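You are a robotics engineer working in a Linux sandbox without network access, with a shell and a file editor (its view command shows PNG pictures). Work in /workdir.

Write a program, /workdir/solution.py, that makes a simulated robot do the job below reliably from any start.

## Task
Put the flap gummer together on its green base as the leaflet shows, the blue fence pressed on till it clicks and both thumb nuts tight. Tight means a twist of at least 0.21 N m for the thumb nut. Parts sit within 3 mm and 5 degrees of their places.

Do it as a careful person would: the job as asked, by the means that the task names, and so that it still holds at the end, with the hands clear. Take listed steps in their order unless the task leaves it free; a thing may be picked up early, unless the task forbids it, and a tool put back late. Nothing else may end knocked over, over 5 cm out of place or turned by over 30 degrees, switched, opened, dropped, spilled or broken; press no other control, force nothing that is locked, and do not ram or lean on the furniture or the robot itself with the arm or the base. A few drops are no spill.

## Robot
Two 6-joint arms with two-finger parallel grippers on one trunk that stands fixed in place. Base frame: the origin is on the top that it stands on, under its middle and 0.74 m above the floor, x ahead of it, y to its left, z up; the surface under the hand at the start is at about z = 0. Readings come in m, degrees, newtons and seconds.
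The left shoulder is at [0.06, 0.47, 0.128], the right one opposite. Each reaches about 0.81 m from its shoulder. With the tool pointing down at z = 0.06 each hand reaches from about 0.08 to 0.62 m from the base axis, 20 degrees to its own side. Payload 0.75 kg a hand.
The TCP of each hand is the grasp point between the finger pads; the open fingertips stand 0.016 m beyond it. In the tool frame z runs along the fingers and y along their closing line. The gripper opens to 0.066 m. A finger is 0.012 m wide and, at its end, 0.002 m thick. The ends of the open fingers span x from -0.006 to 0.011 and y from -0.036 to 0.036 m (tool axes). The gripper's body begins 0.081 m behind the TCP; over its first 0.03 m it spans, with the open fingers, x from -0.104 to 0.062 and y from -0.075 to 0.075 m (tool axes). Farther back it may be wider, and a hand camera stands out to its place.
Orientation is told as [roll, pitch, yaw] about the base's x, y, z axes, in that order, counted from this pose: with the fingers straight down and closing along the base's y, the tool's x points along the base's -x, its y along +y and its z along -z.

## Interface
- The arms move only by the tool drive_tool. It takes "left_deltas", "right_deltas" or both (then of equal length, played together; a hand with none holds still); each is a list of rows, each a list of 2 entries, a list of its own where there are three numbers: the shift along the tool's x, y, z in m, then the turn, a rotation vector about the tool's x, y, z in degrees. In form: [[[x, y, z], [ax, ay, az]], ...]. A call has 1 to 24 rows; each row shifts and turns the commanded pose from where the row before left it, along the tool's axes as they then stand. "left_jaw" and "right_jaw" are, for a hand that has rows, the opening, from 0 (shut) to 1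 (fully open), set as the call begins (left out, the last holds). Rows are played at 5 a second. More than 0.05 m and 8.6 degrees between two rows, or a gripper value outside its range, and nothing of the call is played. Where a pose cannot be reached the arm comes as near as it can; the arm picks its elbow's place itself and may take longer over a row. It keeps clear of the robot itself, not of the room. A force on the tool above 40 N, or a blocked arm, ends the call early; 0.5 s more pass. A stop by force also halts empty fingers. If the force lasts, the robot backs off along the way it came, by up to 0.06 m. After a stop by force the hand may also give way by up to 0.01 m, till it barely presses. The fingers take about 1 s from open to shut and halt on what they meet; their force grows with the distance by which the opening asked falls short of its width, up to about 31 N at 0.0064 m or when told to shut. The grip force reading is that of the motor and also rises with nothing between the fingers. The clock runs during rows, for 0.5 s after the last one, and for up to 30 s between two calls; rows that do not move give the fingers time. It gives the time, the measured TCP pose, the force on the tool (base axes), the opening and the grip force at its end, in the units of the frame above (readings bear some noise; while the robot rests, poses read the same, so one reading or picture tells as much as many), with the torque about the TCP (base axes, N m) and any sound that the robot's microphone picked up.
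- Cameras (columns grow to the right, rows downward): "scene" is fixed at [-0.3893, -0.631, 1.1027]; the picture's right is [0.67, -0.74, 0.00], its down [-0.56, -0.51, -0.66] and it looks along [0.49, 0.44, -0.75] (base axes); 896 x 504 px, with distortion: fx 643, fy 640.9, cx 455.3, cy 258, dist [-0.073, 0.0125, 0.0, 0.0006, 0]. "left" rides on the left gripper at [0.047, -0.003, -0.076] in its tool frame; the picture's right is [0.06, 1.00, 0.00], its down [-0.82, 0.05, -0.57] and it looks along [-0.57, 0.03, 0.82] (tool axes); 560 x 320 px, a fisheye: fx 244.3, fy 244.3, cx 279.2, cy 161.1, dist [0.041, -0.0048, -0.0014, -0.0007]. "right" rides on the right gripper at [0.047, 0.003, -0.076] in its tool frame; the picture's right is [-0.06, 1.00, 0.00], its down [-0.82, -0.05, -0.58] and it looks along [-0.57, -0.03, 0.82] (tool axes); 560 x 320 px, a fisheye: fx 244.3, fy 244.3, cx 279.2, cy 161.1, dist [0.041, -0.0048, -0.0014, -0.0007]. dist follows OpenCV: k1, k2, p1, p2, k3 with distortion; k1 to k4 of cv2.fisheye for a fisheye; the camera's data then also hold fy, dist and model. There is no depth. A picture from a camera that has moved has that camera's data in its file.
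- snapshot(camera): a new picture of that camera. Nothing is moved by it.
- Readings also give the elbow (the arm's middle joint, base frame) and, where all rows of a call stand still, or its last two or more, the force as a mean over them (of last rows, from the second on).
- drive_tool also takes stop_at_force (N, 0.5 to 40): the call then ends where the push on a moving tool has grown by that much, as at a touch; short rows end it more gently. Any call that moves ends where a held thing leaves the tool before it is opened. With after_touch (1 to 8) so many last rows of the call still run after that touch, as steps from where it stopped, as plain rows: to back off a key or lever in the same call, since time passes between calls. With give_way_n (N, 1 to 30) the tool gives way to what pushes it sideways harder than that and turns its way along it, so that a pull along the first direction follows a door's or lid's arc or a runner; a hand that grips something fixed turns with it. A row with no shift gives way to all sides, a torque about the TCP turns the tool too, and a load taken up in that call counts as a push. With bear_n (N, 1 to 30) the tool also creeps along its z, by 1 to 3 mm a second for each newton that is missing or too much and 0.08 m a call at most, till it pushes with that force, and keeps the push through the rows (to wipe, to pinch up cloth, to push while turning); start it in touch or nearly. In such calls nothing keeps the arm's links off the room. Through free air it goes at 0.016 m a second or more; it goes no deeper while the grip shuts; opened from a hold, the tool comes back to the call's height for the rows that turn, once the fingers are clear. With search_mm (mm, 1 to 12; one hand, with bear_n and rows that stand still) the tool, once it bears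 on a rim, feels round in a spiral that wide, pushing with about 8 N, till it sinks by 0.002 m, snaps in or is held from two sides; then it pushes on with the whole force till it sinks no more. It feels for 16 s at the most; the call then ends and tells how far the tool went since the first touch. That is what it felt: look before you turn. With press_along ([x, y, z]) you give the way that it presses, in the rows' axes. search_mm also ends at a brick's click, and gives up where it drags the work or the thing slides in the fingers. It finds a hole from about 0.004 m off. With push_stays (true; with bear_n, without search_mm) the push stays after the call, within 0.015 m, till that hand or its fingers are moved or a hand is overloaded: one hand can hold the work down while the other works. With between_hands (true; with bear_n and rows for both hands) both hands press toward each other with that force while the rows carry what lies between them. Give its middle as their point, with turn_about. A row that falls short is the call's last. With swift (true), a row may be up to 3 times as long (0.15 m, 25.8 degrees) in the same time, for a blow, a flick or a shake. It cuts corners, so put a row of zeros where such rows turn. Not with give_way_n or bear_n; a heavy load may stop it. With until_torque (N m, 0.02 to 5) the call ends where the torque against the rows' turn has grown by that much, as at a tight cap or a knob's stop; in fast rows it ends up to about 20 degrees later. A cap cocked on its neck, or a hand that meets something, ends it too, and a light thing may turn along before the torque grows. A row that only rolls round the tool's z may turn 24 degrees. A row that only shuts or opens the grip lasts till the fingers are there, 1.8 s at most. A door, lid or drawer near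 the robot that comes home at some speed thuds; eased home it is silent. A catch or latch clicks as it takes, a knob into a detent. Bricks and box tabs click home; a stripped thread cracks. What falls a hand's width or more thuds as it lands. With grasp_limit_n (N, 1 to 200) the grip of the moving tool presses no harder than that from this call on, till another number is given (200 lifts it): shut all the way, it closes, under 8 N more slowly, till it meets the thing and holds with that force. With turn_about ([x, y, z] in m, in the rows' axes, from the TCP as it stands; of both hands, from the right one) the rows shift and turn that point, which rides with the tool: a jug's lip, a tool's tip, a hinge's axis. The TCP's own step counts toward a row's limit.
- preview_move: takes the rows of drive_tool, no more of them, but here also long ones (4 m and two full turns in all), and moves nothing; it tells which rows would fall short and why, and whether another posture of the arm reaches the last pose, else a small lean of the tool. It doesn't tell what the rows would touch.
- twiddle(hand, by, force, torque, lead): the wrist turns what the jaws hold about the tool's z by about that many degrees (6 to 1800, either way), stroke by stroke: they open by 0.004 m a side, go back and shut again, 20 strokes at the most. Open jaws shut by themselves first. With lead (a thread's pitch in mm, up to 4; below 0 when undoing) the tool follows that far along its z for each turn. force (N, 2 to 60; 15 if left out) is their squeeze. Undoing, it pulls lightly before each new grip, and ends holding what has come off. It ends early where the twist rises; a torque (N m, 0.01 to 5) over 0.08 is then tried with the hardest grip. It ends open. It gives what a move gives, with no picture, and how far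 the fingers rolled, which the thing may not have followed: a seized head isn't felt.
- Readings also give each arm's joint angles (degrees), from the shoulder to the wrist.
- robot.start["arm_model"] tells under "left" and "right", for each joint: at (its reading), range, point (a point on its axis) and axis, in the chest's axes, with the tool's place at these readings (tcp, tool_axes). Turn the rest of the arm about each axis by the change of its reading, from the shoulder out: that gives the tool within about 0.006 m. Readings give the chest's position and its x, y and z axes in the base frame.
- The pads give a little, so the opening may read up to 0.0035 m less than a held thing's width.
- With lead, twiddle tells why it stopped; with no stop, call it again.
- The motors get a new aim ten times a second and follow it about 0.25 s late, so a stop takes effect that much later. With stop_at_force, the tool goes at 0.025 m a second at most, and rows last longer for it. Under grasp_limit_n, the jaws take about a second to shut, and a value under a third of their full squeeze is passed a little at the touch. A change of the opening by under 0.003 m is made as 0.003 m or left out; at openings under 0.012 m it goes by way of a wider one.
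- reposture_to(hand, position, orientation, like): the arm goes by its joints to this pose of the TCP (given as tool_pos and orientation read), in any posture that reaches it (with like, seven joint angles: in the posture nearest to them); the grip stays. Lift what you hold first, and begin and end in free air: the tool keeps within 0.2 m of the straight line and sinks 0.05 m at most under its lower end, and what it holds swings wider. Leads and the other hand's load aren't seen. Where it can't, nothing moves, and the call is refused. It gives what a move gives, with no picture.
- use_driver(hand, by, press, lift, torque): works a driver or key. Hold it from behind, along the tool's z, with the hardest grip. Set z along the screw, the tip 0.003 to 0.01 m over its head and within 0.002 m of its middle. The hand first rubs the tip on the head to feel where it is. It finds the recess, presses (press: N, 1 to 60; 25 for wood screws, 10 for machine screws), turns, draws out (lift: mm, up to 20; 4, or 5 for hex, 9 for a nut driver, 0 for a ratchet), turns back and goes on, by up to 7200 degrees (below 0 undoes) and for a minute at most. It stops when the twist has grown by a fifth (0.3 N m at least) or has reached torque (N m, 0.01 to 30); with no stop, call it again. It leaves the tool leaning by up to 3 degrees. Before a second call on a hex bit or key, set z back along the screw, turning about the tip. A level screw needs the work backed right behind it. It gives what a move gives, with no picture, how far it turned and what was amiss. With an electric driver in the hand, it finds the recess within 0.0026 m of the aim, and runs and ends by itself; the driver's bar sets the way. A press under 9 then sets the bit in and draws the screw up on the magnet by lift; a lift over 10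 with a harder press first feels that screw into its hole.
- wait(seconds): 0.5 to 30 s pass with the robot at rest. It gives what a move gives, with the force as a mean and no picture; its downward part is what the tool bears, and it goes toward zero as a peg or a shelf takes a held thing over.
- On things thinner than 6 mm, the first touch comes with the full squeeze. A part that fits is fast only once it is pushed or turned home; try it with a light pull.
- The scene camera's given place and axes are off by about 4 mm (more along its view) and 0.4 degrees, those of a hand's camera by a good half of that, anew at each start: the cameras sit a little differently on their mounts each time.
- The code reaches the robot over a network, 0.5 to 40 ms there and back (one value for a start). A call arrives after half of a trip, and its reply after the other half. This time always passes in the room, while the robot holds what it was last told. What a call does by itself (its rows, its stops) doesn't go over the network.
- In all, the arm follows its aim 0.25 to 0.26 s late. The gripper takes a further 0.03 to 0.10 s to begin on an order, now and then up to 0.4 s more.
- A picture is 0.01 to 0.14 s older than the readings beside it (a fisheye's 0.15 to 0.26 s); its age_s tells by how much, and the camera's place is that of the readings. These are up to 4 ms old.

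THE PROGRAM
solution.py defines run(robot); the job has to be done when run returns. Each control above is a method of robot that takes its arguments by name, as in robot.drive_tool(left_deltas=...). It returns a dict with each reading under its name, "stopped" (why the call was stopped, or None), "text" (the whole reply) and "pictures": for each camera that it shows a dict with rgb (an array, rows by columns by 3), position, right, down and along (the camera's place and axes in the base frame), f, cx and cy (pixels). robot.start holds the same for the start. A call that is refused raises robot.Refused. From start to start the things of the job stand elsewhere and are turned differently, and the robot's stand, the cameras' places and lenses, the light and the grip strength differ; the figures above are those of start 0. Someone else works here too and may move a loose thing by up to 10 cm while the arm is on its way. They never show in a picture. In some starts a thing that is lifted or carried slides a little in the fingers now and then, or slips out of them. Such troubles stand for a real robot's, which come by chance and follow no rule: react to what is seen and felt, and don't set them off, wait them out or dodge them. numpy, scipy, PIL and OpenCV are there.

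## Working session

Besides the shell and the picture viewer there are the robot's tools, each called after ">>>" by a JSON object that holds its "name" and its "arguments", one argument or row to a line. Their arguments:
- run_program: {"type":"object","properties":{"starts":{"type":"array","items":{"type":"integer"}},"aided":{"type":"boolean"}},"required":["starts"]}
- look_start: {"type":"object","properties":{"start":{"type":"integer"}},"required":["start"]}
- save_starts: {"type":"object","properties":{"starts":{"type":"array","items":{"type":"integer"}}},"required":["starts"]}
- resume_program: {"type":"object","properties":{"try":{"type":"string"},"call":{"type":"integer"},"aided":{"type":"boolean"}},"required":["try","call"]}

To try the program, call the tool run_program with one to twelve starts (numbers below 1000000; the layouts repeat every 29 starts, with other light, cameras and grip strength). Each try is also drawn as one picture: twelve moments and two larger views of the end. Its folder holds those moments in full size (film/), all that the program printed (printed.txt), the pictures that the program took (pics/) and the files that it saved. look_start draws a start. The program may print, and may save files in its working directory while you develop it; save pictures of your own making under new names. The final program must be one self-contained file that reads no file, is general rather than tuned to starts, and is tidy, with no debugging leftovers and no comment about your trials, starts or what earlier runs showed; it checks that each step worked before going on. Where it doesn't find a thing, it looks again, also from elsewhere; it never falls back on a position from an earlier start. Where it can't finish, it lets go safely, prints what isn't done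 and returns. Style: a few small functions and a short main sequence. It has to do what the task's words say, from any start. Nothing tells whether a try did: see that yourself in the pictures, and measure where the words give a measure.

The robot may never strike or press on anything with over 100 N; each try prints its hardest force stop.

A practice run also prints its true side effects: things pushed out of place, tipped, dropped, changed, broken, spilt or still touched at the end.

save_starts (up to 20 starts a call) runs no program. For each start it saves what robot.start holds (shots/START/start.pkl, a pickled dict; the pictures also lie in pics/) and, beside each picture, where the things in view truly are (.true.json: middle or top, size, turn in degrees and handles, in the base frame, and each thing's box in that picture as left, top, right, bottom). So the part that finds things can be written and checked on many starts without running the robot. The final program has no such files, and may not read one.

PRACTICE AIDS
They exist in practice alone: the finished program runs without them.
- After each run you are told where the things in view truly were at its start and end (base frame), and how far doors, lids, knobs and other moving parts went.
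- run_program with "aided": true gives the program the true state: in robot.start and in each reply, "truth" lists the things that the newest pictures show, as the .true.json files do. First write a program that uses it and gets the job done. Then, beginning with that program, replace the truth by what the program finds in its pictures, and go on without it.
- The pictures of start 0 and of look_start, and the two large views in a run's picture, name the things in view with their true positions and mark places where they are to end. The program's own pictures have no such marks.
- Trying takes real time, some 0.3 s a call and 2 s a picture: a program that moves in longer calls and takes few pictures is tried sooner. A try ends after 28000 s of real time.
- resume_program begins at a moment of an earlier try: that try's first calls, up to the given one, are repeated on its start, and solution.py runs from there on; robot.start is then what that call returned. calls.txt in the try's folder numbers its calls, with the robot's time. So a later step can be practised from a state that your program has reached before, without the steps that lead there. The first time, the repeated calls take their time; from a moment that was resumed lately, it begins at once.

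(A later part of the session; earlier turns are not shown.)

```bash
cd /workdir && cat src/h_handling.py
```

```text
# ---------------------------------------------------------------- handling

def holds(arm):
    return arm.part is not None and -5 * MM < arm.width - arm.span < 3 * MM


def pinched(held, grip):
    """The pose in the hand nearest to held that the fingers allow: they centre a part and turn it square to them."""
    return step(vector(held @ grip) * [1, 0, 1, 0, 1, 0]) @ inv(grip)


def follow(bench, arm, part, planned, fitter):
    """Look at a lying part and bring its pose up to date. A poor fit will do if it only bears out the last one."""
    kind, view, around = part.kind, arm.look(), bench.bodies(part.middle, part)
    for slide in (3, 8):
        fit = fitter(view, kind, part.pose, around, slide, slide, 0.7 + 2 * kind.rolls)
        say('   follow %.2f %.2f %d' % (fit.share, fit.colour, fit.count), inv(part.pose) @ fit.pose)  # dev
        shows = fit.share > 0.35 if alike(part.pose, fit.pose, 3, 4) else fit.share > 0.55 and fit.colour > 0.2
        if shows and fit.count > 20 and fit.ends > 0.12:
            part.pose = level(kind, fit.pose)
            if alike(planned, part.pose, 16, 10):
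                return
            raise Trouble(f'the {kind.name} has been moved')
    bench.forget(part)
    raise arm.setback(f'the {kind.name} is not where it was')


def check_attitude(bench, view, part):
    """See from close by which way up a part lies."""
    fits = {kind: recognise(bench, view, kind, part.pose, part) for kind in part.kind.upright.attitudes}
    kind = max(fits, key=lambda kind: fits[kind].quality + 0.1 * (kind is part.kind))
    say('   attitudes', [round(float(fit.quality), 2) for fit in fits.values()])  # dev
    if kind is not part.kind:
        bench.parts[bench.parts.index(part)] = Part(kind, level(kind, fits[kind].pose))
        raise Trouble(f'the {kind.name} lies another way up')


def lift(bench, arm):
    """Raise the hand till it is free, with its part drawn out from behind any leaflet and off any post."""
    rise = LIFT
    if arm.part:
        dots = apply(arm.tool @ arm.held, arm.part.shape.dots)
        for leaflet in bench.room.leaflets:
            behind, along, _ = apply(inv(leaflet.pose), dots).T
            overlap = np.max((STAND.high[1] + 0.025 - abs(along)) * (behind > 5 * MM))
            if overlap > 0.015:
                say('   from behind the leaflet', overlap)  # dev
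                out = raised(arm.tool, 0.015)
                arm.glide(out, learn=False)
                arm.glide(pose(leaflet.pose[:3, 1] * np.sign(along.mean()) * overlap) @ out, learn=False)
        if clearance(dots[None], 0, [Thing(POSTS, bench.base)])[0] < 0:
            rise = max(POSTS.high[2] + 0.015 - dots[:, 2].min(), LIFT)
    arm.glide(raised(arm.tool, rise), pace=12 * MM, learn=False, hold=1)


def pick(bench, move):
    arm, part, kind = move.arm, move.part, move.part.kind
    planned, turn, arm.grip, arm.span = part.pose, kind.turns[move.turn], kind.grips[move.grip], kind.widths[move.grip]
    bench.travel(arm, arm.inverse(raised(part.pose @ turn @ arm.grip, LIFT)), jaw=opening(arm.span))
    if part.stray:
        check_attitude(bench, arm.look(), part)
    follow(bench, arm, part, planned, fit_either_way)
    way = arm.inverse(np.array([raised(part.pose @ turn @ arm.grip, height) for height in (0, LIFT)]))
    if arm.clearance(way, arm.width, bench.room.things).min() < -5 * MM:
        raise Trouble(f'there is no room to take the {kind.name} that way')
    for height in (24 * MM, 5 * MM):
        arm.glide(raised(part.pose @ turn @ arm.grip, height), pace=7 * MM, hold=1)
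        follow(bench, arm, part, planned, fit_part)
    grasp = part.pose @ turn @ arm.grip
    upright = inv(grasp) @ flat(*grasp[:3, 3])
    arm.trim(grasp @ upright, upright, 1.2 * MM)
    for _ in range(3):
        if abs(arm.tool[2, 3] - grasp[2, 3]) > 1.2 * MM:
            arm.dip(arm.tool[2, 3] - grasp[2, 3], learn=True)
    say('   grasp miss', inv(arm.tool) @ grasp)  # dev
    arm.play(hold=2, jaw=0)
    arm.part, arm.held = part, pinched(inv(arm.tool) @ part.pose @ turn, arm.grip)
    say('   width %.1f' % (arm.width / MM), arm.held @ arm.grip)  # dev
    if not holds(arm):
        raise arm.setback(f'the fingers missed the {kind.name}')
    lift(bench, arm)
    check_hold(bench, arm, arm.look(), 1.5)


def check_hold(bench, arm, view, doubt=0.6):
    """See how the part sits in the fingers; it may have slid."""
    if not holds(arm):
        raise Trouble(f'the {arm.part.kind.name} has slipped out')
    held = pinched(arm.held, arm.grip)
    body, around = [(arm.part.shape, arm.tool @ held)], bench.bodies(arm.tool[:3, 3])
    fit = fit_pose(view, body, seen_from(held, spread([doubt, 0.3, doubt], [0.3, doubt, 0.3])), around, coarse=False)
    say('   held %.2f %d' % (fit.share, fit.count), inv(arm.tool) @ fit.pose @ arm.grip)  # dev
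    if fit.share < 0.75:
        wide = fit_pose(view, body, seen_from(held, spread([4, 0.4, 4], [0.4, 6, 0.4])), around)
        if wide.share > max(fit.share + 0.2, 0.55) and wide.count > 1.3 * fit.count:
            say('   held WIDE %.2f %d' % (wide.share, wide.count), inv(arm.tool) @ wide.pose @ arm.grip)  # dev
            fit = wide
    arm.held = inv(arm.tool) @ fit.pose


def withdraw(arm, opening, rise):
    """Open the fingers and draw them straight up."""
    start = arm.tool
    arm.play(hold=2, jaw=opening)
    say('   opened', inv(start) @ arm.tool, arm.reply[arm.side + '_grasp_force'])  # dev
    arm.glide(raised(start, 0.02), pace=5 * MM, learn=False)
    arm.glide(raised(start, rise), pace=15 * MM, learn=False, hold=1)


def release(arm, rise):
    """Ease off, let go and draw back. Gives the part."""
    arm.steer([arm.q])
    part, arm.part = arm.part, None
    part.pose = level(part.kind, arm.tool @ arm.held)
    withdraw(arm, arm.span + (6 if part.kind.rolls else 9) * MM, rise)
    return part


def height(arm, goal):
    """How high the held part is over a goal."""
    return (arm.tool @ arm.held - goal)[2, 3]


def lower(arm, goal, force):
    """Take the held part straight down toward a goal, till it bears on something."""
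    aim = height(arm, goal)
    while arm.push < force and aim > -10 * MM:
        aim = max(aim - 12 * MM, min(aim - 2.5 * MM, -1 * MM))
        arm.glide(raised(goal @ inv(arm.held), aim), pace=4.5 * MM, learn=False)
        say('   lowered %.0f' % (aim / MM), inv(goal) @ arm.tool @ arm.held, brief(arm.reply, arm.side))  # dev


def put_down(bench, arm, goal):
    bench.travel(arm, arm.inverse(raised(goal @ inv(arm.held), LIFT)))
    check_hold(bench, arm, arm.look())
    arm.glide(raised(goal @ inv(arm.held), 10 * MM))
    lower(arm, raised(goal, 1.5 * MM), 5)
    part = release(arm, LIFT)
    if part.kind in TIPPED:
        bench.forget(part)


def rake(bench, move):
    """Set the fingertips down behind a part and push it along; it has to be looked for afterwards."""
    arm, part, shift = move.arm, move.part, move.goal @ inv(move.part.pose)
    bench.travel(arm, arm.inverse(raised(move.rake, LIFT)), jaw=0.7 * part.kind.face[1])
    arm.glide(raised(move.rake, 12 * MM), hold=1)
    arm.held = inv(move.rake) @ part.pose
    lower(arm, part.pose, 4)
    start = raised(arm.tool, 2 * MM)
    say('   rake from', inv(move.rake) @ arm.tool, brief(arm.reply, arm.side))  # dev
    part.pose = move.goal
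    bench.forget(part)
    arm.glide(start, learn=False)
    arm.glide(shift @ start, pace=5 * MM, learn=False)
    say('   raked', inv(shift @ start) @ arm.tool, brief(arm.reply, arm.side))  # dev
    arm.glide(pose(-8 * MM * unit(shift[:3, 3])) @ raised(arm.tool, 5 * MM), learn=False)
    lift(bench, arm)


def view_of_base(bench, arm, view, base, around):
    fit = fit_base(bench, view, base, seen_from(inv(arm.tool) @ base, spread(2, 0.25)), around)
    say('   base %.2f %d' % (fit.share, fit.count), inv(base) @ fit.pose)  # dev
    return fit


def sight(bench, arm, base):
    """See the held part and the base in one picture. Gives the base's pose as seen from there."""
    view = arm.look()
    check_hold(bench, arm, view)
    fit = view_of_base(bench, arm, view, base, [(arm.part.shape, arm.tool @ arm.held)])
    if fit.share < 0.45:
        raise arm.setback('the base does not show as it should')
    return fit.pose


def line_up(bench, arm, entry, base):
    """Bring the held part just over the pose entry on the base; gives the base's pose as seen from there."""
    above = 5 * MM
    for _ in range(5):
        base = sight(bench, arm, base)
        miss = vector(inv(base @ entry) @ arm.tool @ arm.held)
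        say('  over entry', step(miss))  # dev
        if 1.5 * MM < miss[2] < 9 * MM and norm(miss[:2]) < 4 * MM and norm(miss[3:5]) < 1.6 * DEG:
            break
        above += 3 * MM * (miss[2] < 1.5 * MM)
        arm.glide(raised(base @ entry @ inv(arm.held), max(above, 0.15 * miss[2])), pace=6 * MM, hold=1)
    arm.trim(base @ entry, arm.held, 0.9 * MM)
    return base


def slide_home(arm, goal):
    """Slide the held part down its guides, feeling for the way where it catches. Gives whether it got there."""
    felt = 0
    for catches in range(7):
        lower(arm, goal, 7)
        if norm((arm.tool @ arm.held - goal)[:2, 3]) > (3 if arm.part.kind is NUT else 7) * MM:
            raise arm.setback(f'the {arm.part.kind.name} has slid off its guides')
        if height(arm, goal) < (1.3, 2.0, 3.0)[min(felt, 2)] * MM:
            return True
        felt += height(arm, goal) < 4 * MM
        if catches % 3 < 2:
            arm.bear(6, 4, search_mm=3 + catches % 3)
        else:
            aside = flat(yaw=2.4 * catches)[:3, 0] * 1.5 * MM
            arm.glide(pose(aside) @ raised(goal @ inv(arm.held), height(arm, goal) + 4 * MM), learn=False)
            arm.dip(7 * MM)
        say('  caught', catches, inv(goal) @ arm.tool @ arm.held, brief(arm.reply, arm.side))  # dev
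    return False


def click_home(arm, goal):
    """Push the fence down its pins till it clicks; where the board tips outward under it, push back. Gives whether it did."""
    arm.sounds.clear()
    back = 0
    for depth in np.arange(0, 19, 2.5) * MM:
        _, aside, above = (inv(goal) @ arm.tool @ arm.held)[:3, 3]
        if arm.heard('snap') or arm.push > (19 if above < 3.5 * MM else 6) or abs(aside) > 4 * MM:
            break
        back = np.clip(back + aside + 0.3 * MM, 0.7 * MM, 3 * MM)
        arm.glide(goal @ flat(0, -back, -depth) @ inv(arm.held), pace=0.03, learn=False, hold=1)
        say('   pushed %.0f' % (depth / MM), inv(goal) @ arm.tool @ arm.held, brief(arm.reply, arm.side))  # dev
    arm.steer([arm.q], hold=1)
    return arm.heard('snap')


def engage(bench, arm, seat, place):
    """Set the held part on its guides and slide it down them. Gives the base's pose as last seen."""
    base, entry = bench.base, raised(place, seat.entry)
    for _ in range(3):
        base = line_up(bench, arm, entry, base)
        arm.dip(height(arm, base @ entry) + min(6 * MM, seat.entry - seat.stop))
        say('  dipped', inv(base @ entry) @ arm.tool @ arm.held, brief(arm.reply, arm.side))  # dev
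        if (click_home if seat.kind is FENCE else slide_home)(arm, base @ seat.aim @ place):
            return base
        arm.glide(raised(base @ entry @ inv(arm.held), 20 * MM), pace=5 * MM, learn=False, hold=1)
    raise arm.setback(f'the {seat.kind.name} does not go onto its guides')


def centre(bench, arm, seat, base):
    """Shift a seated roller along its bearings till its collars are out of the way of what goes on top."""
    arm.steer([arm.q], hold=1)
    base = sight(bench, arm, base)
    say('  centre from', inv(base @ seat.pose) @ arm.tool @ arm.held)  # dev
    arm.trim(base @ seat.pose, arm.held, 0.5 * MM)
    say('  centred', inv(base @ seat.pose) @ arm.tool @ arm.held)  # dev


def inspect(bench, arm, part, seat):
    """Look at a part that was let go on its seat, and bring its pose up to date. Gives whether it sits right."""
    view, place = arm.look(), raised(seat.pose, seat.stop * (seat.kind is NUT))
    base = view_of_base(bench, arm, view, bench.base, [(part.shape, bench.base @ place)])
    fit = fit_part(view, part.kind, base.pose @ place, bench.built(base.pose), 2, 2, 2)
    miss = vector(inv(base.pose @ place) @ fit.pose)
    say('  check base %.2f part %.2f %.2f %d' % (base.share, fit.share, fit.colour, fit.count), step(miss))  # dev
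    if fit.share > 0.5:
        part.pose = bench.base @ inv(base.pose) @ fit.pose
    if base.share > 0.7:
        arm.note(view, base)
        bench.base = calibrate(bench.arms, bench.base)
    down = miss[2] < (1.2 if part.kind is PAN else 3) * MM and abs(miss[4]) < 3.5 * DEG
    return fit.share * fit.colour ** 0.5 > 0.3 and norm(miss[:2]) < 2.4 * MM and down


def insert(bench, move):
    arm, seat = move.arm, move.seat
    bench.travel(arm, arm.inverse(raised(move.goal @ inv(arm.held), seat.hover)))
    base = engage(bench, arm, seat, inv(bench.base) @ move.goal)
    if seat.kind.rolls:
        centre(bench, arm, seat, base)
    release(arm, seat.hover)
    for _ in range(3):
        if inspect(bench, arm, move.part, seat):
            move.part.seat = seat
            return
        arm.glide(raised(arm.tool, 0.02), hold=1, jaw=0.066)
    raise Trouble(f'the {seat.kind.name} does not sit right')


def fill(bench, seat):
    """Carry the next part on the way to filling a seat. Gives whether it is filled."""
    for kind, near in [*bench.lost.items(), (seat.kind, bench.base[:3, 3])]:
        if missing(bench, kind) and (kind in bench.lost or not bench.loose(kind)):
            search(bench, kind, near)
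            bench.lost.pop(kind, None)
    move = next_move(bench, seat)
    if move.part is None:
        bench.forget(bench.loose(seat.kind)[0])
        raise Trouble(f'no hand can take the {seat.kind.name}')
    say(f'MOVE {move.part.kind.name}{"*" * (move.part.kind in TIPPED)} {move.arm.side} score {move.score:.1f} {"seat" if move.seat else "relay" if move.rake is None else "rake"} grip', (move.part.kind.grips[move.grip] if move.rake is None else inv(move.part.pose) @ move.rake) @ DOWN, 'from', move.part.pose, 'to', move.goal)  # dev
    if move.rake is not None:
        rake(bench, move)
    elif move.seat:
        pick(bench, move)
        insert(bench, move)
    else:
        pick(bench, move)
        put_down(bench, move.arm, move.goal)
    return bench.filled(seat)


# ---------------------------------------------------------------- thumb nuts

STROKE = 140 * DEG
ROUND_NUT = NUT.widths[0] + 12 * MM


def take_nut(bench, arm, seat, rise, heights=(0,)):
    """Bring the open fingers round a nut on its stud, by way of some heights, and shut them. Gives how high it stands."""
    for above in heights:
        view = arm.look()
        base = view_of_base(bench, arm, view, bench.base, []).pose
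        fit = fit_pose(view, [(NUT.shape, base @ raised(seat.pose, rise))], spread([0.6, 0.6, 3], 0.3), bench.built(base, seat))
        rise = (inv(base @ seat.pose) @ fit.pose)[2, 3]
        aim = raised(flat(*fit.pose[:3, 3], heading(arm.tool @ DOWN)), above + 0.5 * MM) @ NUT.grips[0]
        say('   nut %.2f' % fit.share, inv(base @ seat.pose) @ fit.pose, 'aim', inv(arm.tool) @ aim)  # dev
        if fit.share < 0.4:
            raise Trouble('the thumb nut does not show on its stud')
        if norm(aim[:3, 3] - arm.tool[:3, 3]) > 1.6 * MM:
            arm.glide(aim, pace=6 * MM, hold=1)
    arm.play(hold=1, jaw=0)
    if abs(arm.width - NUT.widths[0]) > 5 * MM:
        raise Trouble('the fingers missed the thumb nut')
    return rise


def pull_up(arm, idle):
    """Turn the nut on in small steps while it takes more twist, which counts beyond the wrist's friction idle.

    Gives whether it resists, and whether it is tight. Fingers that slip on it creep round it, and can do no more.
    """
    start, twists, most = arm.tool[:2, 3], [0], 0
    for steps in range(12):
        arm.roll(arm.command[5] + 4 * DEG, 5)
        twists.append(arm.twist - idle)
        most, slipping = max(most, np.mean(twists[-2:])), norm(arm.tool[:2, 3] - start) > 3 * MM
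        if most > 0.33 or slipping or (steps > 3 and most < 0.1):
            break
    say('  twists', np.round(twists[1:], 2), 'idle %.2f' % idle, 'w', arm.width, 'slip' * bool(slipping), arm.reply[arm.side + '_grasp_force'])  # dev
    return most > 0.1, most > (0.25 if slipping else 0.33)


def run_down(bench, arm, seat, rise):
    """Spin a nut down its thread, stroke by stroke, till it bears."""
    for _ in range(12):
        snug = arm.roll(STROKE, 13, until_torque=0.12)
        say('  stroke', (arm.read[5] / DEG).round(), arm.twist, arm.width, bool(snug))  # dev
        if snug or arm.width < NUT.widths[0] - 3 * MM:
            break
        arm.play(hold=1, jaw=ROUND_NUT)
        arm.roll(-STROKE, 23)
        rise = take_nut(bench, arm, seat, rise)


def tighten(bench, seat):
    """Take hold of a nut on its stud and pull it up, or first run it down. Gives whether it is tight."""
    tools = bench.base @ seat.pose @ NUT.turns @ NUT.grips[0]
    arm = max(bench.arms, key=lambda arm: ease(arm, tools, LIFT, ROUND_NUT, bench.room.things).max())
    bench.travel(arm, np.r_[arm.inverse(raised(tools[0], 0.05))[:5], -STROKE - 20 * DEG], jaw=ROUND_NUT)
    say(f'MOVE tighten nut {arm.side} score 0 turn')  # dev
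    idle = []
    for angle in np.linspace(-STROKE - 15 * DEG, -STROKE, 4):
        arm.roll(angle, 6)
        idle.append(arm.twist)
    rise = take_nut(bench, arm, seat, seat.stop / 2, (0.018, 0, 0))
    snug, tight = pull_up(arm, np.mean(idle))
    if not snug:
        run_down(bench, arm, seat, rise)
    withdraw(arm, ROUND_NUT, LIFT)
    if tight and rise > 3.5 * MM:
        raise Trouble('the thumb nut is stuck short of the tie bar')
    return tight


# ---------------------------------------------------------------- the job

def recover(bench):
    """After some trouble: raise the hands, and lay down what is still held."""
    for arm in bench.arms:
        if arm.part and not holds(arm):
            arm.part.pose = arm.tool @ arm.held
            bench.forget(arm.part)
            arm.part = None
        if not arm.part:
            arm.play(hold=2, jaw=max(arm.width + 8 * MM, 0.03))
        if arm.tool[2, 3] < 0.19:
            try:
                lift(bench, arm)
            except Trouble:
                arm.steer(np.linspace(arm.q, arm.haven, 9)[1:])
        if arm.part:
            things = bench.obstacles()
            spots, scores = free_spots(bench, arm.part.kind, things, True)
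            scores = scores + ease(arm, spots @ inv(arm.held), LIFT, opening(arm.span), things)
            put_down(bench, arm, spots[scores.argmax()])


def insist(bench, work, seat):
    """Repeat some work on a seat till it is done, recovering from each trouble."""
    checkpoint(bench, seat, work)  # dev
    troubles, calm = 0, True
    for _ in range(14):
        try:
            if not calm:
                recover(bench)
            calm = True
            if work(bench, seat):
                return
        except Trouble as trouble:
            print(trouble)
            troubles, calm = troubles + 1, False
            if troubles == 6:
                break
    raise Trouble(f'giving up on the {seat.kind.name}')


def stand_back(bench):
    """Leave the hands empty and clear of the work."""
    for _ in range(3):
        try:
            recover(bench)
            for arm in bench.arms:
                bench.park(arm)
            return
        except Trouble as trouble:
            print(trouble)


def run(robot):
    bench = Bench(robot)
    steps = [*((fill, seat) for seat in LEAFLET), *((tighten, seat) for seat in LEAFLET if seat.kind is NUT)]
    try:
        find_base(bench)
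        survey(bench)
        say('base', bench.base)  # dev
        for arm in bench.arms: say('offsets', (arm.offsets / DEG).round(1))  # dev
        for part in bench.parts: say(part.kind.name, part.pose)  # dev
        while steps:
            insist(bench, *steps[0])
            steps.pop(0)
    except Trouble as trouble:
        print(f'{trouble}; not done:', ', '.join(f'{work.__name__} {seat.kind.name}' for work, seat in steps))
    stand_back(bench)
```

```bash
cd /workdir && cat spy.py && cat task2.py && cat tflip.py && cat afterslip.py && cat resume.py && cat ed.py && cat dev.py
```

```text
# ---- development only: logs every call
import os as _os, resource as _res, pickle as _pickle, time as _time, traceback as _tb, io as _io, zlib as _zlib, base64 as _b64
np.set_printoptions(suppress=True, linewidth=200)
SPY = None
STATE = None
CHECK = {}
def say(*items):
    out = []
    for it in items:
        if isinstance(it, np.ndarray) and it.shape == (4, 4):
            v = vector(it); out.append('[%.1f %.1f %.1f | %.1f %.1f %.1f]' % (*(v[:3] / MM), *(v[3:] / DEG)))
        else: out.append(str(it))
    print('%4d' % (len(SPY.log) + SPY.first if SPY else 0), *out)
def brief(r, side):
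    extra = {k: v for k, v in r.items() if v is not None and not k.startswith(('chest', 'left', 'right')) and k not in ('text', 't', 'truth', 'pictures')}
    return 'F %s %s' % (r[side + '_contact_force'], extra or '')
STEPS = [*((fill, seat) for seat in LEAFLET), *((tighten, seat) for seat in LEAFLET if seat.kind is NUT)]
def checkpoint(bench, seat, work):
    if SPY is None: return
    r = bench.room
    CHECK[STEPS.index((work, seat))] = dict(call=len(SPY.log) + SPY.first, base=bench.base, lost={k.name: v for k, v in bench.lost.items()},
        parts=[(p.kind.name, p.pose, LEAFLET.index(p.seat) if p.seat else None) for p in bench.parts],
        arms=[{k: getattr(a, k).copy() if hasattr(getattr(a, k), 'copy') else getattr(a, k) for k in ('offsets', 'sightings', 'command', 'adrift', 'learned', 'mount', 'read', 'width')} for a in bench.arms],
        bare=np.packbits(r.bare), known=np.packbits(r.known), corner=r.corner, sheets=[t.pose for t in r.leaflets])
def restore(robot, st, start):
    robot.start = dict(start, **{k: v for k, v in robot.start.items() if k not in ('pictures', 'arm_model')})
    now = robot.start; robot.start = start
    b = Bench(robot); robot.start = now; r = b.room
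    b.base, b.headroom = st['base'], 0.035
    KN = {k.name: k for k in KINDS}
    for name, T, seat in st['parts']:
        b.parts.append(Part(KN[name], T)); b.parts[-1].seat = None if seat is None else LEAFLET[seat]; b.parts[-1].stray = False
    for a, d in zip(b.arms, st['arms']):
        a.take(now); a.__dict__.update(d)
    n = r.bare.size
    r.bare = np.unpackbits(st['bare'])[:n].reshape(r.bare.shape) > 0; r.known = np.unpackbits(st['known'])[:n].reshape(r.bare.shape) > 0
    r.corner = st['corner']; r.erase([])
    walls = Shape(box(0, 1000, -3000, 1000, -1000, 2000, 'table'), box(-3000, 1000, 0, 1000, -1000, 2000, 'table'))
    r.leaflets = [Thing(STAND, T) for T in st['sheets']]
    r.things = [*r.robot, Thing(walls, flat(*r.corner)), *r.leaflets]
    return b
class Spy:
    def __init__(s, robot):
        s.robot, s.start, s.Refused, s.log, s.first = robot, robot.start, robot.Refused, [], 0
    def keep(s, entry):
        s.log.append(None)
        with open('/tmp/spy_%d.part' % _os.getpid(), 'ab') as f: _pickle.dump(entry, f)
    def __getattr__(s, name):
        def call(**kw):
            try:
                r = getattr(s.robot, name)(**kw)
            except s.Refused as e:
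                s.keep((name, kw, 'refused: %s' % e)); print('REFUSED', name, e); raise
            s.keep((name, kw, r))
            if r.get('stopped') or any('sound' in k or 'heard' in k for k in r): say('!!', name, brief(r, kw.get('hand') or ('left' if 'left_deltas' in kw else 'right')))
            return r
        return call
FITS = []
_fit_pose = fit_pose
def fit_pose(view, bodies, doubt, around=(), coarse=True):
    fit = _fit_pose(view, bodies, doubt, around, coarse)
    if SPY is not None and view.fisheye:
        import sys
        names = {id(k.shape): k.name for k in (*KINDS, BASE)}; names.update({id(k.shape): 'tipped%d' % i for i, k in enumerate(TIPPED)})
        pack = lambda bs: [(names.get(id(s)), T) for s, T in bs]
        f = sys._getframe(1); who = [f.f_code.co_name, f.f_back.f_code.co_name]
        FITS.append(dict(n=getattr(view, 'n', 0), who=who, camera=view.pose, tool=view.hiding[0][1] if view.hiding else None, bodies=pack(bodies), around=pack(around), doubt=doubt, coarse=coarse, pose=fit.pose, share=fit.share, count=fit.count))
    return fit
_look = Arm.look
def _look2(self):
    v = _look(self); v.n = len(SPY.log) if SPY else 0
    return v
Arm.look = _look2
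_run = run
def run(robot):
    global SPY
    SPY = Spy(robot); start = robot.start
    try:
        if STATE:
            st, start, first, last = _pickle.loads(_zlib.decompress(_b64.b64decode(STATE))); SPY.first = st['call']
            resumed(restore(SPY, st, start), first, last)
        else:
            _run(SPY)
    except Exception:
        print(_tb.format_exc())
    finally:
        print(' ' * 1500 + 'cpu', round(_time.process_time()), 'calls', len(SPY.log), 'peak MB', _res.getrusage(_res.RUSAGE_SELF).ru_maxrss // 1024)
        with open('/tmp/spy_%d.part' % _os.getpid(), 'rb') as f: SPY.log = [_pickle.load(f) for _ in SPY.log]
        _os.remove('/tmp/spy_%d.part' % _os.getpid())
        _pickle.dump((start, SPY.log), open('log.pkl', 'wb')); _pickle.dump(CHECK, open('check.pkl', 'wb')); _pickle.dump(FITS, open('fits.pkl', 'wb'))
def resumed(bench, first, last):
    for work, seat in STEPS[first:last]:
        insist(bench, work, seat)
    stand_back(bench)
from task import *
import os
if not os.path.exists('askew.pkl'):
    out={}
    for key in HARD:
        c=cases[key]; views=setup(c)[:4]; find_askew(B,views,KN[c['name']],c['near']); out[key]=B.last[:2]
    pickle.dump(out,open('askew.pkl','wb'))
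for key,(q,T) in pickle.load(open('askew.pkl','rb')).items():
    if q<.6: continue
    c=cases[key]; setup(c); kind=KN[c['name']]; part=Part(*Askew.at(kind,T@pose(-kind.shape.middle))); B.parts.append(part); k=part.kind
    print(key,'rel',(apply(inv(B.base),T[:3,3])*1e3).round(),'axes',T[:3,:3].round(2).T.tolist())
    things=B.obstacles(part)
    for arm in B.arms:
        s=picking(arm,k,part.pose[None],things)[0,0]; s0=picking(arm,k,part.pose[None],things[:1])[0,0]
        print('  ',arm.side,'reach',np.isfinite(s0).sum(),'clear',np.isfinite(s).sum(),'best %.1f'%(s+k.merit).max())
        ok=np.flatnonzero(np.isfinite(s0)); q=arm.inverse(part.pose@k.grips[ok]); q2=arm.inverse(raised(part.pose@k.grips[ok],.03))
        G=np.array([np.minimum(arm.clearance(q,opening(k.widths[ok]),[t]),arm.clearance(q2,opening(k.widths[ok]),[t])) for t in things]); o=np.argsort(-G.min(0))[:3]
        for j in o: print('       w %.0f'%(k.widths[ok[j]]*1e3),'z',(part.pose@k.grips[ok[j]])[:3,2].round(2),'gap %.1f'%(G[:,j].min()*1e3),things[G[:,j].argmin()].shape.colours[0],'ease %.1f merit %.1f'%(s0[ok[j]],k.merit[ok[j]]))
    B.room.free[:]=0.05; mv=set_right(B,part,things); print('   ->','%.1f'%mv.score,mv.arm and (mv.arm.side,k.widths[mv.grip].round(3),(part.pose@k.grips[mv.grip])[:3,2].round(2),'upright' if abs(mv.goal[2,2])<.999 else 'as it lies'))
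from show import *
import re
def notch(view,T):
    x=np.linspace(-12,12,25); pts=np.array([[a,b,36.5] for a in x for b in (-4,0,4)])*MM
    g=cv2.remap(view.image.mean(-1),view.project(apply(T,pts)).astype(np.float32)[None],None,cv2.INTER_LINEAR).reshape(25,3).mean(1)
    return g[abs(x)<6.5].min()/g[abs(x)>8.5].mean()
up=[];
for run in sys.argv[1:]:
    R=Run(run); seen=set()
    for f in R.fits:
        if f['bodies'][0][0]=='bearing block' and f['n'] and f['n'] not in seen and f['share']>.62 and f['who'][1] in('follow','fit_either_way') and abs(f['pose'][2,3])<.008:
            v=R.view(f['n']); t=[t for t in v.truth if t['name']=='bearing block' and norm(np.array(t['centre'][:2])-f['pose'][:2,3])<.015]
            if not t or t[0]['tilt'] not in (0,180): continue
            seen.add(f['n']); r=notch(v,f['pose']); d=norm(v.pose[:3,3]-f['pose'][:3,3])
            if t[0]['tilt']: print('FLIPPED',run,f['n'],'%.2f d %.2f'%(r,d))
            else: up.append((r,d,f['n'],int(run[-3:])))
up=np.array(up)
for sel in (up[:,1]<.2,up[:,1]>=.2): print(sel.sum(),np.percentile(up[sel,0],[0,10,50,90,97,100]).round(2)); print(up[sel][np.argsort(-up[sel,0])[:6]].round(2).tolist())
"""afterslip.py RUN STEP CALL X Y [LAST]: goes on just after a slip"""
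import sys,pickle,zlib,base64,os
run,first,call,x,y=sys.argv[1],int(sys.argv[2]),int(sys.argv[3]),float(sys.argv[4]),float(sys.argv[5]); last=int(sys.argv[6]) if len(sys.argv)>6 else first+1
d=f'/workdir/runs/{run}'
st=pickle.load(open(d+'/check.pkl','rb'))[first]; start=pickle.load(open(d+'/log.pkl','rb'))[0]; st['call']=call
for p in start['pictures'].values(): p['rgb']=p['rgb']//8*8
open('/workdir/state.py','w').write('STATE = %r\n'%base64.b64encode(zlib.compress(pickle.dumps((st,start,first,last))))+f'''
_resumed = resumed
def resumed(bench, first, last):
    for a in bench.arms: a.take(bench.robot.start); a.reset()
    part = min(bench.loose(STEPS[first][1].kind), key=lambda p: norm(p.middle[:2] - {eval(os.environ.get('FROM','[0,0]'))}))
    part.pose = flat({x}, {y}); bench.forget(part); recover(bench)
    _resumed(bench, first, last)
''')
os.system('/workdir/build.sh state.py'); print('try',run,'call',call)
"""resume.py RUN FIRST [LAST] [extra.py]: builds a solution.py that goes on from a checkpoint"""
import sys,pickle,glob,zlib,base64,os
d=f'/workdir/runs/{sys.argv[1]}'; first=int(sys.argv[2]); last=int(sys.argv[3]) if len(sys.argv)>3 else 99
st=pickle.load(open(d+'/check.pkl','rb'))[first]; start=pickle.load(open(d+'/log.pkl','rb'))[0]
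for p in start['pictures'].values(): p['rgb']=p['rgb']//8*8
open('/workdir/state.py','w').write('STATE = %r\n'%base64.b64encode(zlib.compress(pickle.dumps((st,start,first,last)))))
os.system('/workdir/build.sh state.py '+' '.join(sys.argv[4:]))
print('try',os.path.basename(d),'call',st['call'],os.path.getsize('/workdir/solution.py'))
def sub(f,a,b):
    f='/workdir/src/'+[x for x in __import__('os').listdir('/workdir/src') if x.startswith(f)][0] if len(f)==1 else f
    s=open(f).read(); assert s.count(a)==1,(f,a,s.count(a)); open(f,'w').write(s.replace(a,b))
"""development helpers"""
import sys,pickle,cv2,numpy as np,glob,json,time
sys.path.insert(0,'/workdir')
from mont import mont
np.set_printoptions(precision=3,suppress=True,linewidth=170)
G={'say':lambda *a:0,'brief':lambda *a:0,'checkpoint':lambda *a:0}
for f in sorted(glob.glob('/workdir/src/[a-y]_*.py')):
    exec(compile(open(f).read(),f,'exec'),G)
globals().update({k:v for k,v in G.items() if not k.startswith('__')})
def draw(v,items,k=3,crop=None,around=(),im=None,rot=True):
    im=cv2.resize((200*v.image[...,::-1].clip(0,1.35)**.7).astype(np.uint8),None,fx=k,fy=k,interpolation=cv2.INTER_CUBIC)
    uv=Edges(v,items,around,gap=2,most=3000).pixels if items else []
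    for p in (np.array(uv)+.5)*k-.5: cv2.circle(im,tuple((p*16).round().astype(int)),12 if k>1.5 else 6,(0,0,255),-1,cv2.LINE_AA,4)
    if crop is not None and len(uv):
        lo=(np.maximum(uv.min(0)-crop,0)*k).astype(int); hi=((uv.max(0)+crop)*k).astype(int); im=im[lo[1]:hi[1],lo[0]:hi[0]]
    return cv2.rotate(im,cv2.ROTATE_180) if rot else im
def tool(r,h):
    T=np.eye(4);T[:3,:3]=Rotation.from_euler('xyz',r[h+'_orientation'],degrees=True).as_matrix();T[:3,3]=r[h+'_tool_pos'];return T@DOWN
def campose(p):
    u,_,v=np.linalg.svd(np.array([p['right'],p['down'],p['along']]).T); T=np.eye(4); T[:3,:3]=u@v; T[:3,3]=p['position']; return T
SV=[0,1,6,12,18,19,20,24,25,13,15,22]
def survey(s): return [l for l in pickle.load(open(f'/workdir/runs/008_start{s}/log.pkl','rb')) if 'pic' in l]
def start(s): return pickle.load(open(f'/workdir/shots/{s%29}/start.pkl','rb'))
class Fake:
    def __init__(s,st): s.start=st
    def snapshot(s,camera): return {'pictures':{camera:s.pic}}
def replay(arm,l):
    arm.take(l['r']); arm.robot.pic=l['pic']; return arm.look()
KN={k.name:k for k in KINDS}
def true_pose(t):
    k=KN[t['name']]; yaw=t['yaw']*DEG+(np.pi/2 if t['size'][0]<t['size'][1] else 0)
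    c=np.array(t['centre']); T=flat(*c,yaw)
    return T@pose(-(k.shape.low+k.shape.high)/2)
def truths(L):
    out={}
    for l in L:
        for t in l['truth'] or []: out[(t['name'],round(t['centre'][0],2),round(t['centre'][1],2))]=t
    return list(out.values())
def calibrated(s):
    base,off=pickle.load(open('/workdir/cal8.pkl','rb'))[s]; rb=Fake(start(s)); arms={h:Arm(rb,h) for h in('left','right')}
    for a,o in zip(arms.values(),off): a.offsets=o[:len(a.offsets)]
    return base,arms
def load(run):
    d=f'/workdir/runs/{run}'; return pickle.load(open(d+'/log.pkl','rb'))
def shots(run,offsets=None):
    """list of (arm side, view, tool, width, call number, truth) for every snapshot of a run"""
    st,log=load(run); rb=Fake(st); arms={h:Arm(rb,h) for h in('left','right')}; out=[]
    if offsets is not None:
        for a,o in zip(arms.values(),offsets): a.offsets=o
    for n,(name,kw,r) in enumerate(log):
        if name=='snapshot' and kw['camera'] in arms:
            a=arms[kw['camera']]; rb.pic=r['pictures'][a.side]; v=a.look(); v.tool,v.side,v.width,v.n,v.truth=a.tool,a.side,a.width,n+1,r.get('truth'); out.append(v)
        elif isinstance(r,dict) and 'left_width' in r:
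            for a in arms.values(): a.take(r)
    return out
def errors(parts,truth,shift=np.zeros(3)):
    out=[]; tr=[t for t in truth if t['name'] in KN]
    for p in parts:
        c=apply(p.pose,(p.shape.low+p.shape.high)/2)
        ts=[t for t in tr if t['name']==p.kind.name]
        if not ts: out.append(f'{p.kind.name}: no truth'); continue
        t=min(ts,key=lambda t:norm(c-t['centre'])); d=(c-t['centre'])/MM
        a=((heading(p.pose)-heading(true_pose(t)))/DEG+90)%180-90
        if norm(d[:2])>10 or abs(d[2])>6 or (abs(a)>4 and p.kind is not NUT): out.append(f'{p.kind.name}: {d.round()} {a:.0f}')
    return out
def wrap(a): return (a+np.pi)%(2*np.pi)-np.pi
```

```bash
cd /workdir && cat task.py && cat slips.py && cat drops.py && time python task2.py
```

```text
import dev,os
from dev import *
cases=pickle.load(open('cases.pkl','rb'))
for (run,n),c in cases.items(): c['corner']=list(pickle.load(open(f'runs/{run}/check.pkl','rb')).values())[0]['corner']
B=Bench(Fake(start(0)))
def setup(c):
    B.base=c['base']; B.parts=[]; B.room.leaflets=[Thing(STAND,T) for T in c['sheets']]; B.room.things=[*B.room.robot,Thing(Shape(box(0, 1000, -3000, 1000, -1000, 2000, 'table'), box(-3000, 1000, 0, 1000, -1000, 2000, 'table')),flat(*c['corner'])),*B.room.leaflets]
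    for name,T,seat in c['parts']: B.parts.append(Part(KN[name],T)); B.parts[-1].seat=None if seat is None else LEAFLET[seat]
    return [View(p,cam,[(finger_shape(w),tool)]) for p,cam,w,tool in c['pics']]
HARD=[('052_start132',134),('052_start137',127),('052_start137',998),('052_start143',455),('051_start130',396),('043_start92',594),('052_start136',147)]
if __name__=='__main__':
    ims=[]; keys=HARD if len(sys.argv)<2 else [k for k in cases if k not in HARD and len(cases[k]['pics'])>1 and 'roller' not in cases[k]['name']][int(sys.argv[1])::2]
    for key in keys:
        c=cases[key]; views=setup(c)[:int(os.environ.get('NV',4))]; kind=KN[c['name']]; t=time.time(); B.last=None
        part=find_askew(B,views,kind,c['near']); t=time.time()-t
        if B.last is None: print(key,c['name'],'none'); continue
        q,T,vs=B.last; m=T[:3,3]; T=T@pose(-kind.shape.middle)
        print(key,c['name'],len(vs),'%.2f'%q,'err',((m-c['truth']['centre'])*1e3).round(),'tilt %.0f/%d'%(np.arccos(T[2,2])/DEG,c['truth']['tilt']),'%.0fs'%t,end=' ')
        if part and key in HARD:
            B.parts.append(part); B.room.free[:]=0.05; mv=set_right(B,part,B.obstacles(part))
            print(len(part.kind.grips),'%.1f'%mv.score,mv.arm and (mv.arm.side,part.kind.widths[mv.grip].round(3),(part.pose@part.kind.grips[mv.grip])[:3,2].round(2),'upright' if abs(mv.goal[2,2])<.999 else 'as it lies'),end='')
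        print(flush=True)
import sys,pickle,glob,re,numpy as np
for d in sorted(glob.glob('runs/*/printed.txt')):
    if d.split('/')[1]<(sys.argv[1] if len(sys.argv)>1 else '0'): continue
    txt=open(d).read()
    if 'left the tool' not in txt and 'slipped out' not in txt: continue
    st,log=pickle.load(open(d.replace('printed.txt','log.pkl'),'rb'))
    L=txt.split('\n'); first=int(L[0].split()[0]) if 'base [' not in txt[:3000] and 'offsets' not in txt else 0
    for i,l in enumerate(L):
        if '!!' in l and 'left the tool' in l:
            n=int(l.split()[0]); mv=[x for x in L[:i] if 'MOVE' in x][-1]; w=int([x for x in L[:i] if ' width ' in x][-1].split()[0])
            if n>len(log): continue
            name=re.search(r'MOVE (.*?) (left|right)',mv); side=name[2]; name=name[1]
            r=log[n-1][2]; r0=log[w-1][2]
            def near(r,p): 
                t=[t for t in r.get('truth') or [] if t['name']==name]
                return min(t,key=lambda t:np.linalg.norm(np.array(t['centre'][:2])-p[:2])) if t else None
            p=np.array(r[side+'_tool_pos']); 
            before=[t['centre'] for t in r0['truth'] if t['name']==name]
            after=[t for t in log[min(n+4,len(log)-1)][2]['truth'] if t['name']==name and min(np.linalg.norm(np.array(t['centre'])-b) for b in before)>0.002]
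            print(d.split('/')[1],n,name,'dt %.1f'%(r['t']-r0['t']),'calls',n-w,'from',r0[side+'_tool_pos'],'tool',p,[(t['centre'],t['tilt']) for t in after], r.get('heard'))
import sys,pickle,glob,re,numpy as np
for d in sorted(glob.glob(f'runs/{sys.argv[1]}*/printed.txt')):
    L=open(d).read().split('\n'); st,log=pickle.load(open(d.replace('printed.txt','log.pkl'),'rb')); print('==',d.split('/')[1])
    base=[l for l in L if ' base [' in l][0]; print('   ',base)
    for i,l in enumerate(L):
        if 'DROPPED' in l or ('!!' in l and 'left the tool' in l):
            n=int(l.split()[0]); mv=[x for x in L[:i] if 'MOVE' in x][-1]; w=int([x for x in L[:i] if ' width ' in x][-1].split()[0])
            name=re.search(r'MOVE (.*?)\*? (left|right)',mv); side=name[2]; name=name[1]
            r=log[n-1][2]; r0=log[w-1][2]; p=np.array(r[side+'_tool_pos'])
            before=[t['centre'] for t in r0['truth'] if t['name']==name]
            after=[]
            for k in range(n+2,min(n+14,len(log))):
                after=[t for t in log[k][2]['truth'] if t['name']==name and min(np.linalg.norm(np.array(t['centre'])-b) for b in before)>0.002]
                if after: break
            nxt=next((x for x in L[i+2:] if 'MOVE' in x or not x[:4].strip().isdigit()),'')
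            print(n,'real' if '!!' in l else '    ',name,'tool',(p*1e3).round(),[((np.array(t['centre'])*1e3).round().tolist(),t['tilt']) for t in after],'->',re.sub(r'grip.*from','',nxt)[:90])
        elif l.strip() and not l[:4].strip().isdigit() and 'practice' not in l and 'cpu' not in l and 'left the tool' not in l: print('        ',l[:70])
('052_start132', 134) rel [-13.  -4.  39.] axes [[-0.84, 0.37, 0.39], [0.42, -0.01, 0.91], [0.33, 0.93, -0.15]]
   left reach 141 clear 2 best -12.8
       w 37 z [ 0.13 -0.2  -0.97] gap 0.3 green ease -0.0 merit -2.2
       w 37 z [ 0.13 -0.2  -0.97] gap 0.3 green ease -0.0 merit -2.2
       w 37 z [ 0.13 -0.2  -0.97] gap -1.0 green ease -0.0 merit -1.4
   right reach 154 clear 2 best -12.9
       w 37 z [ 0.13 -0.2  -0.97] gap 0.3 green ease -0.6 merit -2.2
       w 37 z [ 0.13 -0.2  -0.97] gap 0.3 green ease -0.1 merit -2.2
       w 37 z [ 0.13 -0.2  -0.97] gap -1.0 green ease -0.0 merit -1.4
   -> -34.8 ('left', np.float64(0.037), array([ 0.13, -0.2 , -0.97]), 'as it lies')
('052_start137', 127) rel [-70. 118.  19.] axes [[-0.89, 0.44, -0.12], [0.01, -0.25, -0.97], [-0.46, -0.86, 0.22]]
   left reach 173 clear 59 best -1.0
       w 37 z [ 0.1  -0.3  -0.95] gap 9.2 brass ease -0.0 merit -2.8
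       w 37 z [ 0.1  -0.3  -0.95] gap 9.2 brass ease -0.3 merit -2.8
       w 37 z [ 0.01 -0.25 -0.97] gap 8.6 black ease -0.8 merit -2.7
   right reach 0 clear 0 best -inf
   -> -23.0 ('left', np.float64(0.037), array([ 0.01, -0.25, -0.97]), 'as it lies')
('052_start137', 998) rel [ 31. -24.  70.] axes [[0.01, -1.0, 0.02], [0.53, -0.01, -0.85], [0.85, 0.02, 0.53]]
   left reach 130 clear 0 best -inf
       w 56 z [-0.03 -0.02 -1.  ] gap -3.6 green ease -0.4 merit -1.1
       w 56 z [-0.03 -0.02 -1.  ] gap -3.6 green ease -0.7 merit -1.1
       w 56 z [ 0.53 -0.01 -0.85] gap -6.1 green ease -0.0 merit -2.3
   right reach 99 clear 0 best -inf
       w 56 z [ 0.53 -0.01 -0.85] gap -6.1 green ease -0.0 merit -2.3
       w 56 z [ 0.53 -0.01 -0.85] gap -6.1 green ease -0.0 merit -2.3
       w 56 z [ 0.44 -0.01 -0.9 ] gap -6.6 green ease -0.0 merit -1.9
   -> -inf None
('052_start143', 455) rel [-37.  24.  77.] axes [[0.93, 0.01, -0.38], [-0.02, 1.0, -0.01], [0.38, 0.02, 0.93]]
   left reach 198 clear 148 best -0.0
       w 18 z [ 0.09 -0.01 -1.  ] gap 13.5 green ease -0.0 merit -1.7
       w 18 z [ 0.09 -0.01 -1.  ] gap 13.5 green ease -0.0 merit -1.7
       w 18 z [ 0.21 -0.01 -0.98] gap 13.3 green ease -0.0 merit -1.9
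   right reach 24 clear 24 best -3.7
       w 56 z [-0.36  0.33 -0.87] gap 7.1 brass ease -4.2 merit -3.7
       w 56 z [-0.36  0.33 -0.87] gap 7.1 brass ease -3.4 merit -3.7
       w 56 z [-0.36  0.33 -0.87] gap 7.1 brass ease -4.1 merit -3.4
   -> -2.0 ('left', np.float64(0.018), array([-0.04, -0.01, -1.  ]), 'upright')
('051_start130', 396) rel [ 29. -22.  69.] axes [[0.01, -1.0, 0.02], [-0.66, 0.01, 0.75], [-0.75, -0.02, -0.66]]
   left reach 65 clear 0 best -inf
       w 56 z [ 0.47 -0.01 -0.88] gap -4.9 green ease -0.0 merit -2.0
       w 56 z [ 0.47 -0.01 -0.88] gap -4.9 green ease -0.0 merit -2.0
       w 56 z [ 0.57 -0.01 -0.82] gap -5.8 green ease -0.0 merit -1.5
   right reach 73 clear 0 best -inf
       w 56 z [ 0.47 -0.01 -0.88] gap -4.9 green ease -0.0 merit -2.0
       w 56 z [ 0.47 -0.01 -0.88] gap -4.9 green ease -0.0 merit -2.0
       w 56 z [ 0.57 -0.01 -0.82] gap -5.8 green ease -0.0 merit -1.5
   -> -inf None
('052_start136', 147) rel [-51. 213.  42.] axes [[0.68, 0.73, -0.09], [-0.73, 0.64, -0.24], [-0.11, 0.23, 0.97]]
   left reach 95 clear 71 best -1.1
       w 52 z [ 0.41  0.13 -0.9 ] gap 15.1 wood ease -0.3 merit -3.1
       w 52 z [ 0.41  0.13 -0.9 ] gap 15.1 wood ease -0.0 merit -3.1
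       w 52 z [ 0.34  0.04 -0.94] gap 15.1 wood ease -0.0 merit -2.8
   right reach 0 clear 0 best -inf
   -> -3.1 ('left', np.float64(0.052), array([ 0.26, -0.06, -0.96]), 'upright')
real	0m10.250s
user	0m17.175s
sys	0m0.280s
```

```bash
cd /workdir && timeout 500 python slips.py 030 2>&1 | cut -c1-220 | tail -40
```

```text
037_start65 485 rubber roller dt 1.8 calls 1 from [0.1344, 0.0073, 0.0254] tool [0.1352 0.0063 0.0863] [([0.122, 0.002, 0.018], 39)] None
037_start65 657 thumb nut dt 1.6 calls 1 from [0.4695, -0.1855, 0.0202] tool [ 0.4706 -0.1852  0.076 ] [] None
037_start69 132 paste pan dt 7.5 calls 4 from [0.4073, 0.4584, 0.027] tool [0.3113 0.0185 0.1214] [([0.306, 0.054, 0.028], 7)] thud
037_start69 430 bearing block dt 6.2 calls 4 from [0.3986, -0.1429, 0.0405] tool [ 0.1965 -0.0008  0.0952] [([0.171, 0.004, 0.018], 0)] None
037_start69 519 rubber roller dt 1.7 calls 1 from [0.6325, 0.3599, 0.0276] tool [0.6337 0.3595 0.0908] [([0.655, 0.369, 0.018], 75)] None
038_start70 680 thumb nut dt 1.9 calls 1 from [0.4131, -0.067, 0.0158] tool [ 0.4126 -0.067   0.0768] [] None
038_start71 198 gumming roller dt 1.9 calls 1 from [0.1137, 0.2052, 0.0279] tool [0.115  0.2063 0.086 ] [([0.087, 0.199, 0.019], 74)] None
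038_start71 603 tie bar dt 2.1 calls 1 from [0.4532, 0.1912, 0.0174] tool [0.453  0.1906 0.0797] [] None
038_start72 181 bearing block dt 1.8 calls 1 from [0.1568, 0.0234, 0.0429] tool [0.1579 0.022  0.0948] [([0.156, 0.028, 0.018], 0)] None
038_start77 259 feed board dt 6.8 calls 4 from [0.4004, 0.5214, 0.0207] tool [0.3028 0.1923 0.1815] [([0.341, 0.226, 0.013], 4)] None
038_start77 416 bearing block dt 5.9 calls 4 from [0.1915, 0.0271, 0.0383] tool [0.2432 0.0902 0.1721] [([0.198, 0.044, 0.025], 13)] None
038_start82 377 bearing block dt 8.5 calls 6 from [0.4829, -0.202, 0.0389] tool [ 0.1882 -0.0441  0.099 ] [([0.179, -0.042, 0.018], 0)] None
038_start85 241 feed board dt 6.6 calls 4 from [0.6323, 0.3993, 0.0188] tool [0.5492 0.3831 0.2   ] [([0.459, 0.389, 0.006], 175)] thud
043_start87 168 bearing block dt 1.8 calls 1 from [0.1933, -0.214, 0.0388] tool [ 0.1928 -0.2149  0.079 ] [] None
043_start87 695 tie bar dt 1.6 calls 1 from [0.4974, 0.1034, 0.0191] tool [0.4968 0.1031 0.076 ] [] None
043_start89 237 feed board dt 7.3 calls 4 from [0.346, 0.6643, 0.0189] tool [0.2447 0.2162 0.1284] [([0.141, 0.246, 0.006], 175)] thud
043_start92 594 tie bar dt 1.6 calls 1 from [0.4628, 0.2201, 0.0187] tool [0.4627 0.2204 0.0807] [([0.497, 0.22, 0.013], 120)] None
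043_start94 390 bearing block dt 1.8 calls 1 from [0.4112, -0.0904, 0.0451] tool [ 0.4115 -0.0905  0.1074] [([0.402, -0.089, 0.018], 0)] None
Traceback (most recent call last):
  File "/workdir/slips.py", line 6, in <module>
    st,log=pickle.load(open(d.replace('printed.txt','log.pkl'),'rb'))
                       ~~~~^^^^^^^^^^^^^^^^^^^^^^^^^^^^^^^^^^^^^^^^^
FileNotFoundError: [Errno 2] No such file or directory: 'runs/048_start102/log.pkl'
```

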